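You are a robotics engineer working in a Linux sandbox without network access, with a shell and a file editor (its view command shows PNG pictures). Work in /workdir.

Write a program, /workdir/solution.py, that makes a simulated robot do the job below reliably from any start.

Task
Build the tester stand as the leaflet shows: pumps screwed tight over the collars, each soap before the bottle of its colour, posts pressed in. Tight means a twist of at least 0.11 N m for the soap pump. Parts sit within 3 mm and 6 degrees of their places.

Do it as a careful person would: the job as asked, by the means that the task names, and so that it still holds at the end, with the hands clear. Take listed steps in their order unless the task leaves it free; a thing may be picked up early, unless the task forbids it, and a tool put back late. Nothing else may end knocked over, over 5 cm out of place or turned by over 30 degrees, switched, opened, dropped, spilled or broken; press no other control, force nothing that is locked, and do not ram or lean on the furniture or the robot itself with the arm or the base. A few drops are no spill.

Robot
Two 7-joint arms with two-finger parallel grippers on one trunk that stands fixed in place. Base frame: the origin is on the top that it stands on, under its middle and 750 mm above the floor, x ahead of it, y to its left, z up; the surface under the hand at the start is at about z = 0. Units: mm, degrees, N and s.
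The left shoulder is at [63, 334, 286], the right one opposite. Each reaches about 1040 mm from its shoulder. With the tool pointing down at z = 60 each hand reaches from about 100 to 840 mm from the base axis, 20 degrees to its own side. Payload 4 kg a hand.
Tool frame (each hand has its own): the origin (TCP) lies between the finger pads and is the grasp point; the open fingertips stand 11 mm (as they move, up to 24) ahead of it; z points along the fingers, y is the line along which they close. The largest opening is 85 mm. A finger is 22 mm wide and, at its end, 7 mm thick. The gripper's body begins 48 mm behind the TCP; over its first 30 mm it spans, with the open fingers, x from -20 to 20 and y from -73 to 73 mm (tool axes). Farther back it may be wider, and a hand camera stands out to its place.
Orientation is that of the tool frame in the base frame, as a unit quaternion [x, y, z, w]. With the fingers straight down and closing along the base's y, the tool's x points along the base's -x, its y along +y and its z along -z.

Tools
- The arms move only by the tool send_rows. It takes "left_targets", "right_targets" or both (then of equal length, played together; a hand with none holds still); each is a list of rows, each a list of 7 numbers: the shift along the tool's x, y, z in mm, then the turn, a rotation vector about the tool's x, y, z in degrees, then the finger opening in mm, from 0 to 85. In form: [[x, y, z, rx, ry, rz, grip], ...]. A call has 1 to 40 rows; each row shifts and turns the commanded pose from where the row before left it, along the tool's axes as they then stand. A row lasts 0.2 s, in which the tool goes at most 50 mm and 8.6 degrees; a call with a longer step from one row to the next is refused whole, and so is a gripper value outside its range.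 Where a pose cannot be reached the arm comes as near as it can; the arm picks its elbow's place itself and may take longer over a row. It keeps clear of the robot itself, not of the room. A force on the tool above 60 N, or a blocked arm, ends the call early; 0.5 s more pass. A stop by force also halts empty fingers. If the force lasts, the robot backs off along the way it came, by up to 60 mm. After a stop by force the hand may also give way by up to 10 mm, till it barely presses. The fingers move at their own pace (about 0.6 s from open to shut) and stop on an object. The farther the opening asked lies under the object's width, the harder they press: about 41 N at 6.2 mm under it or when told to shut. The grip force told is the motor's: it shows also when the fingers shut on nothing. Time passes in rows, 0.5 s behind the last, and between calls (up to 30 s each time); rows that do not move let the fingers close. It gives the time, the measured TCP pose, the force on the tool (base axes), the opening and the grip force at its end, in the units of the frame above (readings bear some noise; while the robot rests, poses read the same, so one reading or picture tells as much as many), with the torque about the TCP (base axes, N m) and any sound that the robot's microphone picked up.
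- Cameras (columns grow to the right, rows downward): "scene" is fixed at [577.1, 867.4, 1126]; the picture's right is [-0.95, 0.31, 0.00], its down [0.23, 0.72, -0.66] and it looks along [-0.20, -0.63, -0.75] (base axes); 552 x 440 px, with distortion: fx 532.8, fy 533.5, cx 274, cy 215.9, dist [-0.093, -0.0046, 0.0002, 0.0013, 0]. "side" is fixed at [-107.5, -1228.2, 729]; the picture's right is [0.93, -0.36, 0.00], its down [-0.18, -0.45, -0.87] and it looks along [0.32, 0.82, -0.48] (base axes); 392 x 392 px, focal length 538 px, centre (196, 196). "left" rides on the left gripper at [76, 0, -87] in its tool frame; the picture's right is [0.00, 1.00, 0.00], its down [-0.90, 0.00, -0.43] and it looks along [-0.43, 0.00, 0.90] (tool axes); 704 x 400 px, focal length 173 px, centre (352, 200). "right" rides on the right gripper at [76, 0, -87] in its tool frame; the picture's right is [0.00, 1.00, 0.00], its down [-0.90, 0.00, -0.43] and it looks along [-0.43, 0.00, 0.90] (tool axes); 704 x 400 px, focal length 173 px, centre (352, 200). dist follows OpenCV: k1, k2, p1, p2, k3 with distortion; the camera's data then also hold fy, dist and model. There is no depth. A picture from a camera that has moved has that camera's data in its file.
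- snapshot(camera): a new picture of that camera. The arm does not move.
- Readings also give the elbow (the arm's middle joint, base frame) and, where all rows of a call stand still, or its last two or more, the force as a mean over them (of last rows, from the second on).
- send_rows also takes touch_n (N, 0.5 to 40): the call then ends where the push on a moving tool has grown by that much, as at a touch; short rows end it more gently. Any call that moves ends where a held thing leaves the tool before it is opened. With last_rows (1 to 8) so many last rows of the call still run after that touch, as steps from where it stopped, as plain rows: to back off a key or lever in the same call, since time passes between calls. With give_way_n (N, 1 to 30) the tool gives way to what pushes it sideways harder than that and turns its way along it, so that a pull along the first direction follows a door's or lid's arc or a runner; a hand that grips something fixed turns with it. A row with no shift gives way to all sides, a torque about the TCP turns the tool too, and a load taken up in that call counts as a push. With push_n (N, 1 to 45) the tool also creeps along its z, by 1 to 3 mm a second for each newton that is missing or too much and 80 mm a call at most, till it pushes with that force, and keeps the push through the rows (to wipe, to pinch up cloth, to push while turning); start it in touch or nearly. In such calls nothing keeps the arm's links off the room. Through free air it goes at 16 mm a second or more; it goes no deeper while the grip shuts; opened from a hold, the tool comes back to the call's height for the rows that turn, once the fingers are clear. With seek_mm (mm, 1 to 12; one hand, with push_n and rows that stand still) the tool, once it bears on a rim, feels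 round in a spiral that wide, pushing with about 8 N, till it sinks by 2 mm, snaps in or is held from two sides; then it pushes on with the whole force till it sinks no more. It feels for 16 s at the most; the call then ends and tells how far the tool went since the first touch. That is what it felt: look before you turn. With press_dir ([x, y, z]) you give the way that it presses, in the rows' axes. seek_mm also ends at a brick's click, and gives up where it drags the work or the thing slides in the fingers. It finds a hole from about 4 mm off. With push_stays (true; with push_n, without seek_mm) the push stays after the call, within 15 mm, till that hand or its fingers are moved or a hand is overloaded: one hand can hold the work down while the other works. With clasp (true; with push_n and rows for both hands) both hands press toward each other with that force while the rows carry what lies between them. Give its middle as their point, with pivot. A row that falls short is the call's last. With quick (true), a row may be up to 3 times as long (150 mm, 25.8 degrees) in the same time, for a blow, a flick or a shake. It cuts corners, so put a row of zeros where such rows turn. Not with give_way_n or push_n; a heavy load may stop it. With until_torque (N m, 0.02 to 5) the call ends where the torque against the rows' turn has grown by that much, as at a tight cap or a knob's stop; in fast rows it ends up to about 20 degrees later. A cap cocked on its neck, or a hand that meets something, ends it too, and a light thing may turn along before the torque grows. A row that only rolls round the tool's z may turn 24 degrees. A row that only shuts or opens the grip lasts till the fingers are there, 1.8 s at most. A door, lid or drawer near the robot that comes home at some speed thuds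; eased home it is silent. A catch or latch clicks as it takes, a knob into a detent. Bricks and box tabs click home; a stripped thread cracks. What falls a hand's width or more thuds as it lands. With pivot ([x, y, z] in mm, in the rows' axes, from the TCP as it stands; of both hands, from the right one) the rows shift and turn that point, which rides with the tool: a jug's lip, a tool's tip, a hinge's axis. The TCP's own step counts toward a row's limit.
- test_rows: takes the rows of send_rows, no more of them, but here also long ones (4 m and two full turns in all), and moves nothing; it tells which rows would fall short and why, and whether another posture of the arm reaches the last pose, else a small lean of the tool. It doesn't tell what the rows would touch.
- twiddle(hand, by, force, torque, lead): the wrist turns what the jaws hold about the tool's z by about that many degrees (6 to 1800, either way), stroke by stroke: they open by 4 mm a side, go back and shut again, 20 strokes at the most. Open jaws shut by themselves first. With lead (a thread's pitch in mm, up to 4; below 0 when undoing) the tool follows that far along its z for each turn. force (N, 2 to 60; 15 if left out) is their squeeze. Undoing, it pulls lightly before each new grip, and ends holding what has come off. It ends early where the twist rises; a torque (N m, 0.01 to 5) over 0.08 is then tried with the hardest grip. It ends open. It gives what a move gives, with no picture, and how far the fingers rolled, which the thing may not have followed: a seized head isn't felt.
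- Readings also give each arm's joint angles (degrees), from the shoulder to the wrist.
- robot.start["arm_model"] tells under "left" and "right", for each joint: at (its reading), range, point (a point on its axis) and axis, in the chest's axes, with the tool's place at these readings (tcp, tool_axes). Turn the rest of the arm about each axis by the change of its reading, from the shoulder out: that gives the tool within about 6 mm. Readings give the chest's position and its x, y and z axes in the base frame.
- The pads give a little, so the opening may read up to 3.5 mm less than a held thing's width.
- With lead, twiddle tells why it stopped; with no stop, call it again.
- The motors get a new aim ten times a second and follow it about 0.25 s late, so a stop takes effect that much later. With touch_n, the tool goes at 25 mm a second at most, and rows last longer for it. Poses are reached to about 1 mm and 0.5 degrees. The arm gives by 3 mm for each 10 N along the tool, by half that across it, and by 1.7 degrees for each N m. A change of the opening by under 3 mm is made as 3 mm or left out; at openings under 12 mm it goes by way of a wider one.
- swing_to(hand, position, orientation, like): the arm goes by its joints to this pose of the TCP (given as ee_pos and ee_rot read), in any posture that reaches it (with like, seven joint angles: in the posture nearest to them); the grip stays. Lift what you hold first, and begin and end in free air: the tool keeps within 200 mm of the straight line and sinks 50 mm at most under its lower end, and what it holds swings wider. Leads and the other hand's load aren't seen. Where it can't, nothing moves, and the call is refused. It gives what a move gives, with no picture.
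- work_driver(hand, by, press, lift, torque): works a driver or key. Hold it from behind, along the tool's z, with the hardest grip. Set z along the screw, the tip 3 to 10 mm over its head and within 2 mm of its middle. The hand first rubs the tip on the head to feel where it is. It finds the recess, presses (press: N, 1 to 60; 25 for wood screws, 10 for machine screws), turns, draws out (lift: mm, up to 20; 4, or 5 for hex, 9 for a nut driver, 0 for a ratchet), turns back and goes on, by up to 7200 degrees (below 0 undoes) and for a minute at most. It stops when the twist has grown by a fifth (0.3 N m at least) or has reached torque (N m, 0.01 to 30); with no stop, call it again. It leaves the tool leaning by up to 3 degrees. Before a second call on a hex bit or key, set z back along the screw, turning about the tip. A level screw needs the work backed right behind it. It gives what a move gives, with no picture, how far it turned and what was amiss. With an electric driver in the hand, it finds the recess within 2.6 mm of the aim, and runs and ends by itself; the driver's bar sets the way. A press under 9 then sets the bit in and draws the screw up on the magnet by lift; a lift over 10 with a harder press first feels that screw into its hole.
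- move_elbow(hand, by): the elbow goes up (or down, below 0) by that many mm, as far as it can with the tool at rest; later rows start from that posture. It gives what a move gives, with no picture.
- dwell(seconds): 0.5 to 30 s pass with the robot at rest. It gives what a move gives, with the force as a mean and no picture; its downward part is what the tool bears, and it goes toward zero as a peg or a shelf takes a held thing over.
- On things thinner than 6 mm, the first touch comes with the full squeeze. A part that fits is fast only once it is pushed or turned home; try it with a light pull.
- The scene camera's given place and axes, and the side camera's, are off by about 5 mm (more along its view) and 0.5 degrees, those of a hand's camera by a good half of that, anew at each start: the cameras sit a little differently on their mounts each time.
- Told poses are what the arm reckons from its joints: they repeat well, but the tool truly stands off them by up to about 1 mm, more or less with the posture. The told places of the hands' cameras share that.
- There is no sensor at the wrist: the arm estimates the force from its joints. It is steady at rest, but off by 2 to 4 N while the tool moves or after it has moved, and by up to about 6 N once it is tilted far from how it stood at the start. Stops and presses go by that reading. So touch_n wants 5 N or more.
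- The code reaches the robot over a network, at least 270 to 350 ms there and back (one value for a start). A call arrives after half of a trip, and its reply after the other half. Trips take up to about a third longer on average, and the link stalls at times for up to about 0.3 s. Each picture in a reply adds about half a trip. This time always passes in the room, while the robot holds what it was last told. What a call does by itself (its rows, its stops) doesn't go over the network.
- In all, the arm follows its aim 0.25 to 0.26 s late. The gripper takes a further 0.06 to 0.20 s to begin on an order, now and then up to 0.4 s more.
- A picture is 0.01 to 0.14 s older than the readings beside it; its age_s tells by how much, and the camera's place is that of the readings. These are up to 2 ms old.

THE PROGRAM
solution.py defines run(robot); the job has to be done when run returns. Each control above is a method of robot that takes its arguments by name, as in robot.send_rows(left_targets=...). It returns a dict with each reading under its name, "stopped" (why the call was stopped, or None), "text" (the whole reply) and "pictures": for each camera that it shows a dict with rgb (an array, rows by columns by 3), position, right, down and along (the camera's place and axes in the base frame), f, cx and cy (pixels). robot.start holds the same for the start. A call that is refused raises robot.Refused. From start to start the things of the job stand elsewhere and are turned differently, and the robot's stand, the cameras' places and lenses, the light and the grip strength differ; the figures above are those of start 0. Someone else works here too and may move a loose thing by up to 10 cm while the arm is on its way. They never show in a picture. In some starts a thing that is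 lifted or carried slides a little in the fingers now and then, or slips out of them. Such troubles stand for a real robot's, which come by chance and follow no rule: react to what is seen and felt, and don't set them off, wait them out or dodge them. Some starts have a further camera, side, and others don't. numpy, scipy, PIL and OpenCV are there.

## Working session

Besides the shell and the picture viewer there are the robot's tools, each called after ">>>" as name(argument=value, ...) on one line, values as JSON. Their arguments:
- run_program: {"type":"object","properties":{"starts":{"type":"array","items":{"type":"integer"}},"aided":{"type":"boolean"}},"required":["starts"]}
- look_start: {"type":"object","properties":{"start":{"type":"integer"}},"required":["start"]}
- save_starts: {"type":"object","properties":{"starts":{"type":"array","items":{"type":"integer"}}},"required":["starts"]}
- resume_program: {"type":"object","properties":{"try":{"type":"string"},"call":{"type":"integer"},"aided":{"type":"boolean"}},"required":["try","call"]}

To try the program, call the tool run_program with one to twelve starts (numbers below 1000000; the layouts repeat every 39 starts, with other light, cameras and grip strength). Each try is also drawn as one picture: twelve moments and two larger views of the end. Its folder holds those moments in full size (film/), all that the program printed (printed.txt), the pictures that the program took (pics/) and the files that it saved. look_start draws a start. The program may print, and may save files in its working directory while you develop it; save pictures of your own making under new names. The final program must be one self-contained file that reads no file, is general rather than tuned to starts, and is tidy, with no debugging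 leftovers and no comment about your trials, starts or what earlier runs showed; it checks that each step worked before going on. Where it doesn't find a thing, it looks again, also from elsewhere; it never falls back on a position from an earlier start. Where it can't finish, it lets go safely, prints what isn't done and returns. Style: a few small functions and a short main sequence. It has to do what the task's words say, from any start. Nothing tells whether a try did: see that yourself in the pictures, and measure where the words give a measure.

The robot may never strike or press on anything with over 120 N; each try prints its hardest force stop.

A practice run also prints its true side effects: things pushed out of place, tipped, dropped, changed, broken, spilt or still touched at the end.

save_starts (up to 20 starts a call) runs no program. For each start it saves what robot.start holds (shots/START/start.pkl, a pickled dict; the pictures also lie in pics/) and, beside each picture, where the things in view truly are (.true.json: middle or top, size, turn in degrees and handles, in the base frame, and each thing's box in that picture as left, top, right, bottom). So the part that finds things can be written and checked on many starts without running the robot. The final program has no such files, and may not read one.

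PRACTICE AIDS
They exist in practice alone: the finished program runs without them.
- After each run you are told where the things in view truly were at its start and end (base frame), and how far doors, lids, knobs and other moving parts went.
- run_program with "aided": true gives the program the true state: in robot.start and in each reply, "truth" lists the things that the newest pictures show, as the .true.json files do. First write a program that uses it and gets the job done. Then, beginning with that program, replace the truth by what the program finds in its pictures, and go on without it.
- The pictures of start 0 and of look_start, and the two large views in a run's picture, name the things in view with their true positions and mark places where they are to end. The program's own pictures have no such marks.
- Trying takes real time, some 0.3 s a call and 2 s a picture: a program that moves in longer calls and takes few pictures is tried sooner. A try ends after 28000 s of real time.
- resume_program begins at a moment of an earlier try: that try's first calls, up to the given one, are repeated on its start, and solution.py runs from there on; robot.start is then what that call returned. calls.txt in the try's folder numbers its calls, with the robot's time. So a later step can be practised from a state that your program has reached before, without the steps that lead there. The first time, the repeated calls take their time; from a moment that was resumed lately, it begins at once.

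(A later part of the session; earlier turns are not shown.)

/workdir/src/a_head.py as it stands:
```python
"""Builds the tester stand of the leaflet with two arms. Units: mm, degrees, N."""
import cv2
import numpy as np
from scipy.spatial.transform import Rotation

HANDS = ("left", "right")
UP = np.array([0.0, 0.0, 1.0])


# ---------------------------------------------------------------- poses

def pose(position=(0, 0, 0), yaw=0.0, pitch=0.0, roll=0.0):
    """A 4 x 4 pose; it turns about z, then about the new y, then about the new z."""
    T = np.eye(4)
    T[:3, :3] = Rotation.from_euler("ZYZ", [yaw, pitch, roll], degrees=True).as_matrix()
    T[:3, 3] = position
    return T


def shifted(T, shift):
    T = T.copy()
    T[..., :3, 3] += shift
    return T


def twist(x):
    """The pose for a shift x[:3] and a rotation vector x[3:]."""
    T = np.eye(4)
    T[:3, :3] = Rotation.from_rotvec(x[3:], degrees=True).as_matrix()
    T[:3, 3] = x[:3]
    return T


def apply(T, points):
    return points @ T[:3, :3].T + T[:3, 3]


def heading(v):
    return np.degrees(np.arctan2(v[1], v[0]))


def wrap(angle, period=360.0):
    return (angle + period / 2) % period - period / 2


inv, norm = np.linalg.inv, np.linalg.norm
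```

```bash
cd /workdir; cat > src/b_view.py <<'E'


# ---------------------------------------------------------------- pictures

def log_colour(rgb, blur):
    """Per pixel log(G / R), log(G / B) and log(G)."""
    L = np.log(cv2.GaussianBlur(rgb.astype("f4"), (0, 0), blur) + 4)
    return np.dstack([L[..., 1] - L[..., 0], L[..., 1] - L[..., 2], L[..., 1]])


def settle(colours, centre, radius):
    """The mode of the colours next to a guess of its hue."""
    for _ in range(5):
        near = colours[norm(colours[:, :2] - centre[:2], axis=1) < radius]
        if len(near) < 60:
            break
        centre = np.median(near, axis=0)
    return centre


def table_colour(rgb, known=None):
    """The green of the table, which serves as the white card of each picture."""
    colours = log_colour(rgb, 1.2)[::3, ::3].reshape(-1, 3)
    colours = colours[colours[:, 2] > 3.9]
    if known is None:
        grey = settle(colours, np.array([-0.02, 0.04, 5.0]), 0.07)
        known = grey + [0.16, 0.045, 0.0]
    return settle(colours, known, 0.05)


class View:
    """A picture with its camera; colours are told relative to the table's."""

    def __init__(self, data, table):
        self.rgb, self.f = data["rgb"], data["f"]
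        self.scale = np.array([self.f, data.get("fy", self.f)])
        self.centre = np.array([data["cx"], data["cy"]]) - 0.5
        self.dist = data.get("dist")
        self.told = np.eye(4)
        self.told[:3] = np.array([data[k] for k in ("right", "down", "along", "position")]).T
        self.T = self.told
        self.colour = log_colour(self.rgb, 0.7) - table.astype("f4")

    def project(self, points):
        """Pixels and depths of points."""
        p = (points - self.T[:3, 3]) @ self.T[:3, :3]
        xy = p[..., :2] / np.maximum(p[..., 2:], 1.0)
        if self.dist:
            r = np.minimum((xy ** 2).sum(-1, keepdims=True), 1.0)
            xy = xy * (1 + self.dist[0] * r + self.dist[1] * r * r)
        return xy * self.scale + self.centre, p[..., 2]

    def sample(self, image, points, outside=0.0):
        return read(image, self.project(points)[0], outside)

    def table_mask(self):
        c = cv2.GaussianBlur(self.colour, (0, 0), 1.0)
        mask = (np.hypot(c[..., 0], c[..., 1]) < 0.065) & (c[..., 2] > -1.0)
        return mask.astype("u1")


def read(image, uv, outside=0.0):
    """The image's values at a 2-d array of pixel places."""
    return cv2.remap(image, uv.astype("f4"), None, cv2.INTER_LINEAR,
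                     borderMode=cv2.BORDER_CONSTANT, borderValue=(outside,) * 4)


def find_table(views):
    """The table's frame: the origin in its right corner at the wall, x into the wall."""
    grid = np.dstack([*np.mgrid[-600:1200:5.0, -1200:1200:5.0], np.zeros((360, 480))])
    seen = np.zeros(grid.shape[:2], "u1")
    for view in views:
        mask = cv2.morphologyEx(view.table_mask(), cv2.MORPH_OPEN, np.ones((5, 5)))
        seen |= view.sample(mask, grid)
    _, labels, stats, _ = cv2.connectedComponentsWithStats(cv2.dilate(seen, np.ones((5, 5))))
    points = grid[(seen > 0) & (stats[labels, 4] > 1500)]

    def limits(yaw):
        return np.percentile(apply(pose(yaw=-yaw), points[::3]), [0.1, 99.9], axis=0)

    yaw = min(np.arange(-80, 80, 0.5), key=lambda a: np.ptp(limits(a)[:, 0]))
    low, high = limits(yaw)
    return pose(yaw=yaw) @ pose([high[0], low[1], 0])
E
cat > dev/t1.py <<'E'
import pickle
for f in ('a_head','b_view'): exec(open(f'src/{f}.py').read())
for s in range(39):
    d=pickle.load(open(f'shots/{s}/start.pkl','rb'))
    vs=[View(c,table_colour(c['rgb'])) for c in d['pictures'].values()]
    T=find_table(vs); print(s,T[:2,3].round(),round(heading(T[:,0]),1),end=' | ')
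E
python3 dev/t1.py
cat > dev/survey0.py <<'E'

SH={'left':np.array([60,330,285.8]),'right':np.array([60,-330,285.8])}
def ik(hand,T):
    S=SH[hand]; W=T[:3,3]-309.3*T[:3,2]; d=W-S; D=norm(d); L1,L2=420.8,314.3
    az=heading(d); q4=np.degrees(np.arccos(np.clip((D*D-L1*L1-L2*L2)/(2*L1*L2),-1,1)))
    q2=np.degrees(np.arccos(d[2]/D)-np.arccos(np.clip((L1*L1+D*D-L2*L2)/(2*L1*D),-1,1)))
    R=pose(yaw=az,pitch=q2+q4)[:3,:3].T@T[:3,:3]@pose(yaw=180)[:3,:3]
    a5,q6,a7=Rotation.from_matrix(R).as_euler('ZYZ',degrees=True)
    s=1 if hand=='left' else -1
    return [-s*az,q2,0,q4,s*a5,q6,s*a7]
def cur(r,h):
    T=np.eye(4); T[:3,:3]=Rotation.from_quat(r[h+'_ee_rot']).as_matrix(); T[:3,3]=r[h+'_ee_pos']; return T
def rows(Ts):
    out=[]
    for A,B in zip(Ts,Ts[1:]):
        D=inv(A)@B; out.append([*map(float,D[:3,3]),*map(float,Rotation.from_matrix(D[:3,:3]).as_rotvec(degrees=True)),85.])
    return out
def polar(h,az,r,z,pitch=0):
    return pose(SH[h]*[1,1,0],az)@pose([r,0,z],0,180+pitch,180)
def run(robot):
    vs=[View(c,table_colour(c['rgb'])) for c in robot.start['pictures'].values()]
    TB=find_table(vs); r=robot.start
    spots={'left':[],'right':[]}
    for u,v in [(130,180),(130,480),(370,480),(370,180),(610,180),(610,480),(850,480),(850,180),(1090,180),(1090,480)]:
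        p=apply(TB,np.array([-v,u,0.])); d={h:norm((p-SH[h])[:2]) for h in HANDS}
        h=min(HANDS,key=lambda h:abs(d[h]-480))
        spots[h].append((heading(p-SH[h]),np.clip(d[h]-76,200,600)))
    st={}
    for h in HANDS:
        T=cur(r,h); d=T[:3,3]-SH[h]; 
        r=robot.send_rows(**{h+'_targets':rows([shifted(T,UP*(335-T[2,3])*k/3) for k in range(4)])})
    for h in HANDS:
        T=cur(r,h); d=T[:3,3]-SH[h]; st[h]=np.array([heading(d),min(norm(d[:2]),400)])
        G=polar(h,*st[h],335); q=ik(h,G)
        try:
            r=robot.swing_to(hand=h,position=G[:3,3].tolist(),orientation=Rotation.from_matrix(G[:3,:3]).as_quat().tolist(),like=[float(x) for x in q])
        except robot.Refused as e: print('refused',e); return
        print(h,np.round(q),r[h+'_joint angles'],r['time_s'])
    def go(h,b):
        nonlocal r
        a=st[h]; b=np.array(b); n=int(max(abs(b[0]-a[0])/8,np.hypot(np.radians(b[0]-a[0])*max(a[1],b[1]),b[1]-a[1])/45))+1
        r=robot.send_rows(**{h+'_targets':rows([cur(r,h)]+[polar(h,*(a+(b-a)*k/n),335) for k in range(1,n+1)])+[[0,0,0,0,0,0,85]]}); st[h]=b
        if r['stopped'] or 'short' in r['text']: print(r['stopped'],r['text'].split('time_s')[0])
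    w=heading(TB[:,0])
    park={'left':(w+70,260),'right':(w-70,260) if norm(apply(inv(TB),SH['right'])[0])>400 else (w-95,260)}
    go('left',park['left'])
    for h in ('right','left'):
        for sp in sorted(spots[h],reverse=(h=='right')):
            go(h,sp); robot.snapshot(camera=h)
            print(h,np.round(sp),np.round(ik(h,cur(r,h))),r[h+'_joint angles'],np.round(cur(r,h)[:3,3]-polar(h,*sp,335)[:3,3],1))
        go(h,park[h])
    robot.snapshot(camera='scene')
E
cat src/a_head.py src/b_view.py dev/survey0.py > solution.py
```

```text
Traceback (most recent call last):
  File "/workdir/dev/t1.py", line 6, in <module>
    T=find_table(vs); print(s,T[:2,3].round(),round(heading(T[:,0]),1),end=' | ')
  File "<string>", line 74, in find_table
  File "<string>", line 54, in sample
  File "<string>", line 48, in project
ValueError: The truth value of an array with more than one element is ambiguous. Use a.any() or a.all()
```

>>> run_program(starts=[4])

```text
start 4: the program crashed; ended at 0 s after 0 calls; force stops 0; side effects: none; picture: runs/005_start4/film.png
truly, at the start (base frame, mm): tester stand base middle [335.0, 87.0, 18.0], turned -133.0 degrees; ginger tester bottle middle [600.0, 359.0, 46.0], turned 29.0 degrees; tester collar middle [631.0, 443.0, 5.0], turned 13.0 degrees; soap dish middle [-2.0, 206.0, 9.0], turned -55.0 degrees; round ginger soap middle [69.0, 138.0, 11.0], turned -20.0 degrees; lotus tester bottle middle [239.0, 389.0, 46.0], turned 166.0 degrees; tester collar middle [205.0, 306.0, 5.0], turned 77.0 degrees; soap dish middle [-69.0, -198.0, 9.0], turned 12.0 degrees; round lotus soap middle [178.0, -246.0, 11.0], turned 39.0 degrees; seaweed tester bottle middle [447.0, 319.0, 46.0], turned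 -71.0 degrees; tester collar middle [371.0, 346.0, 5.0], turned -113.0 degrees; soap dish middle [-101.0, 55.0, 9.0], turned -120.0 degrees; round seaweed soap middle [149.0, 193.0, 11.0], turned -93.0 degrees; scent strip holder middle [111.0, -19.0, 37.0], turned -38.0 degrees; hand care sign middle [142.0, -138.0, 36.0], turned -156.0 degrees; soap pump middle [604.0, 161.0, 10.0], turned -67.0 degrees
truly, at the end (base frame, mm): tester stand base middle [335.0, 87.0, 18.0], turned -133.0 degrees; ginger tester bottle middle [600.0, 359.0, 46.0], turned 29.0 degrees; tester collar middle [631.0, 443.0, 5.0], turned 13.0 degrees; soap dish middle [-2.0, 206.0, 9.0], turned -55.0 degrees; round ginger soap middle [69.0, 138.0, 11.0], turned -20.0 degrees; lotus tester bottle middle [239.0, 389.0, 46.0], turned 166.0 degrees; tester collar middle [205.0, 306.0, 5.0], turned 77.0 degrees; soap dish middle [-69.0, -198.0, 9.0], turned 12.0 degrees; round lotus soap middle [178.0, -246.0, 11.0], turned 39.0 degrees; seaweed tester bottle middle [447.0, 319.0, 46.0], turned -71.0 degrees; tester collar middle [371.0, 346.0, 5.0], turned -113.0 degrees; soap dish middle [-101.0, 55.0, 9.0], turned -120.0 degrees; round seaweed soap middle [149.0, 193.0, 11.0], turned -93.0 degrees; scent strip holder middle [111.0, -19.0, 37.0], turned -38.0 degrees; hand care sign middle [142.0, -138.0, 36.0], turned -156.0 degrees; soap pump middle [604.0, 161.0, 10.0], turned -67.0 degrees
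Traceback (most recent call last):
  File "solution.py", line 151, in run
    TB=find_table(vs); r=robot.start
  File "solution.py", line 120, in find_table
    seen |= view.sample(mask, grid)
            ~~~~~~~~~~~^^^^^^^^^^^^
  File "solution.py", line 100, in sample
    return read(image, self.project(points)[0], outside)
                       ~~~~~~~~~~~~^^^^^^^^
  File "solution.py", line 94, in project
    if self.dist:
       ^^^^^^^^^
ValueError: The truth value of an array with more than one element is ambiguous. Use a.any() or a.all()
```

```bash
cd /workdir; sed -i 's/if self.dist:/if self.dist is not None:/' src/b_view.py; python3 dev/t1.py; cat src/a_head.py src/b_view.py dev/survey0.py > solution.py
```

```text
0 [ 705. -617.] 0.5 | 1 [ 707. -573.] 0.5 | 2 [ 754. -923.] 0.5 | 3 [ 745. -920.] -0.5 | 4 [ 150. -555.] -45.0 | 5 [ 695. -675.] 0.0 | 6 [ 745. -635.] 0.0 | 7 [ 750. -585.] 0.0 | 8 [ 750. -635.] 0.0 | 9 [ 750. -515.] 0.0 | 10 [ 750. -480.] 0.0 | 11 [ 750. -530.] 0.0 | 12 [ 744. -602.] -0.5 | 13 [ 750. -420.] 0.0 | 14 [ 705. -470.] 0.0 | 15 [ 720. -670.] 0.0 | 16 [ 749. -475.] -0.5 | 17 [ 760. -580.] 0.0 | 18 [ 745. -420.] 0.0 | 19 [ 750. -570.] 0.0 | 20 [ 749. -425.] 0.0 | 21 [ 750. -570.] 0.0 | 22 [ 755. -670.] 0.0 | 23 [ 756. -575.] 0.5 | 24 [ 700. -578.] 0.0 | 25 [ 750. -450.] 0.0 | 26 [ 700. -475.] 0.0 | 27 [ 695. -495.] 0.0 | 28 [ 750. -733.] -0.5 | 29 [ 755. -617.] 0.5 | 30 [ 696. -570.] 0.0 | 31 [ 695. -590.] 0.0 | 32 [ 750. -620.] 0.0 | 33 [ 745. -540.] 0.0 | 34 [ 744. -571.] -0.5 | 35 [ 750. -423.] -0.5 | 36 [ 755. -425.] 0.0 | 37 [ 755. -545.] 0.0 | 38 [ 750. -424.] -0.5 | 
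```

>>> run_program(starts=[4,2])

```text
start 4: the program crashed; ended at 27 s after 10 calls; force stops 0; side effects: none; picture: runs/006_start4/film.png
truly, at the start (base frame, mm): tester stand base middle [335.0, 87.0, 18.0], turned -133.0 degrees; ginger tester bottle middle [600.0, 359.0, 46.0], turned 29.0 degrees; tester collar middle [631.0, 443.0, 5.0], turned 13.0 degrees; soap dish middle [-2.0, 206.0, 9.0], turned -55.0 degrees; round ginger soap middle [69.0, 138.0, 11.0], turned -20.0 degrees; lotus tester bottle middle [239.0, 389.0, 46.0], turned 166.0 degrees; tester collar middle [205.0, 306.0, 5.0], turned 77.0 degrees; soap dish middle [-69.0, -198.0, 9.0], turned 12.0 degrees; round lotus soap middle [178.0, -246.0, 11.0], turned 39.0 degrees; seaweed tester bottle middle [447.0, 319.0, 46.0], turned -71.0 degrees; tester collar middle [371.0, 346.0, 5.0], turned -113.0 degrees; soap dish middle [-101.0, 55.0, 9.0], turned -120.0 degrees; round seaweed soap middle [149.0, 193.0, 11.0], turned -93.0 degrees; scent strip holder middle [111.0, -19.0, 37.0], turned -38.0 degrees; hand care sign middle [142.0, -138.0, 36.0], turned -156.0 degrees; soap pump middle [604.0, 161.0, 10.0], turned -67.0 degrees
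truly, at the end (base frame, mm): tester stand base middle [335.0, 87.0, 18.0], turned -133.0 degrees; ginger tester bottle middle [600.0, 359.0, 46.0], turned 29.0 degrees; tester collar middle [631.0, 443.0, 5.0], turned 13.0 degrees; soap dish middle [-2.0, 206.0, 9.0], turned -55.0 degrees; round ginger soap middle [69.0, 138.0, 11.0], turned -20.0 degrees; lotus tester bottle middle [239.0, 389.0, 46.0], turned 166.0 degrees; tester collar middle [205.0, 306.0, 5.0], turned 77.0 degrees; soap dish middle [-69.0, -198.0, 9.0], turned 12.0 degrees; round lotus soap middle [178.0, -246.0, 11.0], turned 39.0 degrees; seaweed tester bottle middle [447.0, 319.0, 46.0], turned -71.0 degrees; tester collar middle [371.0, 346.0, 5.0], turned -113.0 degrees; soap dish middle [-101.0, 55.0, 9.0], turned -120.0 degrees; round seaweed soap middle [149.0, 193.0, 11.0], turned -93.0 degrees; scent strip holder middle [111.0, -19.0, 37.0], turned -38.0 degrees; hand care sign middle [142.0, -138.0, 36.0], turned -156.0 degrees; soap pump middle [604.0, 161.0, 10.0], turned -67.0 degrees
left [-3.  7.  0. 94. -0. 79. -0.] [-1.6, 6.5, 2.0, 94.5, -0.2, 79.1, 0.4] 11.3
right [47. 12.  0. 87. -0. 80.  0.] [47.7, 12.3, 0.7, 87.2, -0.3, 80.3, 0.5] 18.9
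right [ 88. 300.] [ 88.  -1.   0. 102.   0.  79.   0.] [67.3, -0.5, -20.3, 101.8, -0.2, 78.8, 0.6] [-0.3 -0.2  0.2]
right [ 72. 499.] [72. 26.  0. 67.  0. 86. -0.] [63.4, 27.0, -13.9, 67.0, 6.4, 86.7, -5.0] [ 0.9 -0.  -0.3]
Traceback (most recent call last):
  File "solution.py", line 180, in run
    go(h,park[h])
    ~~^^^^^^^^^^^
  File "solution.py", line 171, in go
    r=robot.send_rows(**{h+'_targets':rows([cur(r,h)]+[polar(h,*(a+(b-a)*k/n),335) for k in range(1,n+1)])+[[0,0,0,0,0,0,85]]}); st[h]=b
Refused: the rows must be a list of 1 to 40 entries

start 2: the program ran to its end; ended at 68 s after 28 calls; force stops 0; side effects: none; picture: runs/006_start2/film.png
truly, at the start (base frame, mm): tester stand base middle [339.0, -377.0, 18.0], turned 171.0 degrees; ginger tester bottle middle [253.0, -176.0, 46.0], turned 154.0 degrees; tester collar middle [406.0, 83.0, 5.0], turned -3.0 degrees; soap dish middle [218.0, -601.0, 9.0], turned -152.0 degrees; round ginger soap middle [79.0, -676.0, 11.0], turned 85.0 degrees; lotus tester bottle middle [145.0, -149.0, 46.0], turned 118.0 degrees; tester collar middle [593.0, -60.0, 5.0], turned -104.0 degrees; soap dish middle [93.0, -557.0, 9.0], turned -126.0 degrees; round lotus soap middle [606.0, -668.0, 11.0], turned 63.0 degrees; seaweed tester bottle middle [386.0, -117.0, 46.0], turned -4.0 degrees; tester collar middle [302.0, -73.0, 5.0], turned -129.0 degrees; soap dish middle [389.0, -696.0, 9.0], turned -125.0 degrees; round seaweed soap middle [300.0, -725.0, 11.0], turned 122.0 degrees; scent strip holder middle [304.0, -845.0, 37.0], turned -122.0 degrees; hand care sign middle [470.0, -646.0, 36.0], turned -85.0 degrees; soap pump middle [363.0, 105.0, 12.0], turned -32.0 degrees
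truly, at the end (base frame, mm): tester stand base middle [339.0, -377.0, 18.0], turned 171.0 degrees; ginger tester bottle middle [253.0, -176.0, 46.0], turned 154.0 degrees; tester collar middle [406.0, 83.0, 5.0], turned -3.0 degrees; soap dish middle [218.0, -601.0, 9.0], turned -152.0 degrees; round ginger soap middle [79.0, -676.0, 11.0], turned 85.0 degrees; lotus tester bottle middle [145.0, -149.0, 46.0], turned 118.0 degrees; tester collar middle [593.0, -60.0, 5.0], turned -104.0 degrees; soap dish middle [93.0, -557.0, 9.0], turned -126.0 degrees; round lotus soap middle [606.0, -668.0, 11.0], turned 63.0 degrees; seaweed tester bottle middle [386.0, -117.0, 46.0], turned -4.0 degrees; tester collar middle [302.0, -73.0, 5.0], turned -129.0 degrees; soap dish middle [389.0, -696.0, 9.0], turned -125.0 degrees; round seaweed soap middle [300.0, -725.0, 11.0], turned 122.0 degrees; scent strip holder middle [304.0, -845.0, 37.0], turned -122.0 degrees; hand care sign middle [470.0, -646.0, 36.0], turned -85.0 degrees; soap pump middle [363.0, 105.0, 12.0], turned -32.0 degrees
left [40. 12.  0. 87.  0. 80. -0.] [39.6, 12.2, -0.5, 87.3, 0.1, 80.3, 0.1] 11.1
right [-35.  11.   0.  89.   0.  80.   0.] [-35.6, 11.0, -0.5, 89.1, 0.2, 80.2, -0.3] 19.1
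right [ 67. 457.] [68. 20.  0. 77.  0. 83. -0.] [42.2, 24.5, -40.8, 76.4, 16.2, 84.6, -13.9] [-3.8 -1.2 -0.9]
right [ 27. 491.] [27. 25.  0. 69.  0. 86. -0.] [11.1, 27.4, -26.8, 68.4, 12.1, 86.8, -9.3] [ 0.5 -0.5 -0.3]
right [  2. 433.] [ 2. 17.  0. 81.  0. 82. -0.] [-10.8, 18.0, -17.6, 80.6, 5.5, 82.4, -5.2] [-0.2 -0.   0.4]
right [-24. 482.] [-24.  24.   0.  71.   0.  85.   0.] [-29.1, 24.4, -8.5, 70.6, 3.5, 85.5, -2.6] [ 0.4 -0.8 -0.2]
right [-42. 600.] [-42.  43.   0.  37.  -0.  99.   0.] [-42.6, 43.5, -1.0, 36.8, 0.5, 99.7, -0.1] [-0.   0.8  0.3]
right [-47. 234.] [-47. -11.   0. 111.   0.  80.  -0.] [-48.7, -10.5, -1.3, 110.6, -0.1, 79.6, 0.5] [ 0.3  0.9 -0.4]
right [-65. 438.] [-66.  18.   0.  80.   0.  82.  -0.] [-60.3, 17.7, 7.6, 80.2, -2.1, 82.5, 2.3] [-0.8 -1.1 -0.9]
left [-72. 600.] [ 72.  44.   0.  36.  -0. 100.   0.] [70.9, 44.1, -2.6, 36.2, 1.4, 100.0, -0.5] [ 1.1 -0.3 -2.8]
left [-63. 381.] [63. 10.  0. 91. -0. 80.  0.] [60.9, 9.7, -2.4, 90.6, 0.4, 79.6, -0.2] [0.2 0.5 0.1]
left [-18. 455.] [18. 20.  0. 77. -0. 84. -0.] [30.8, 20.0, 19.1, 77.3, -6.5, 83.9, 5.9] [-0.3 -0.3  1.1]
```

```bash
cd /workdir; python3 - <<'E'
s=open('dev/survey0.py').read()
s=s.replace("""        r=robot.send_rows(**{h+'_targets':rows([cur(r,h)]+[polar(h,*(a+(b-a)*k/n),335) for k in range(1,n+1)])+[[0,0,0,0,0,0,85]]}); st[h]=b
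""","""        R=rows([cur(r,h)]+[polar(h,*(a+(b-a)*k/n),335) for k in range(1,n+1)])+[[0,0,0,0,0,0,85]]
        for i in range(0,len(R),40): r=robot.send_rows(**{h+'_targets':R[i:i+40]})
        st[h]=b
""")
s=s.replace("        print(h,np.round(q),r[h+'_joint angles'],r['time_s'])\n","")
s=s.replace("            print(h,np.round(sp),np.round(ik(h,cur(r,h))),r[h+'_joint angles'],np.round(cur(r,h)[:3,3]-polar(h,*sp,335)[:3,3],1))\n","")
s=s.replace("        go(h,park[h])\n    robot.snapshot(camera='scene')\n","        if h=='right': go(h,park[h])\n")
s=s.replace("max(a[1],b[1]),b[1]-a[1])/45))+1","max(a[1],b[1]),b[1]-a[1])/40))+1")
open('dev/survey0.py','w').write(s)
E
cat src/a_head.py src/b_view.py dev/survey0.py > solution.py
```

```text
(no output)
```

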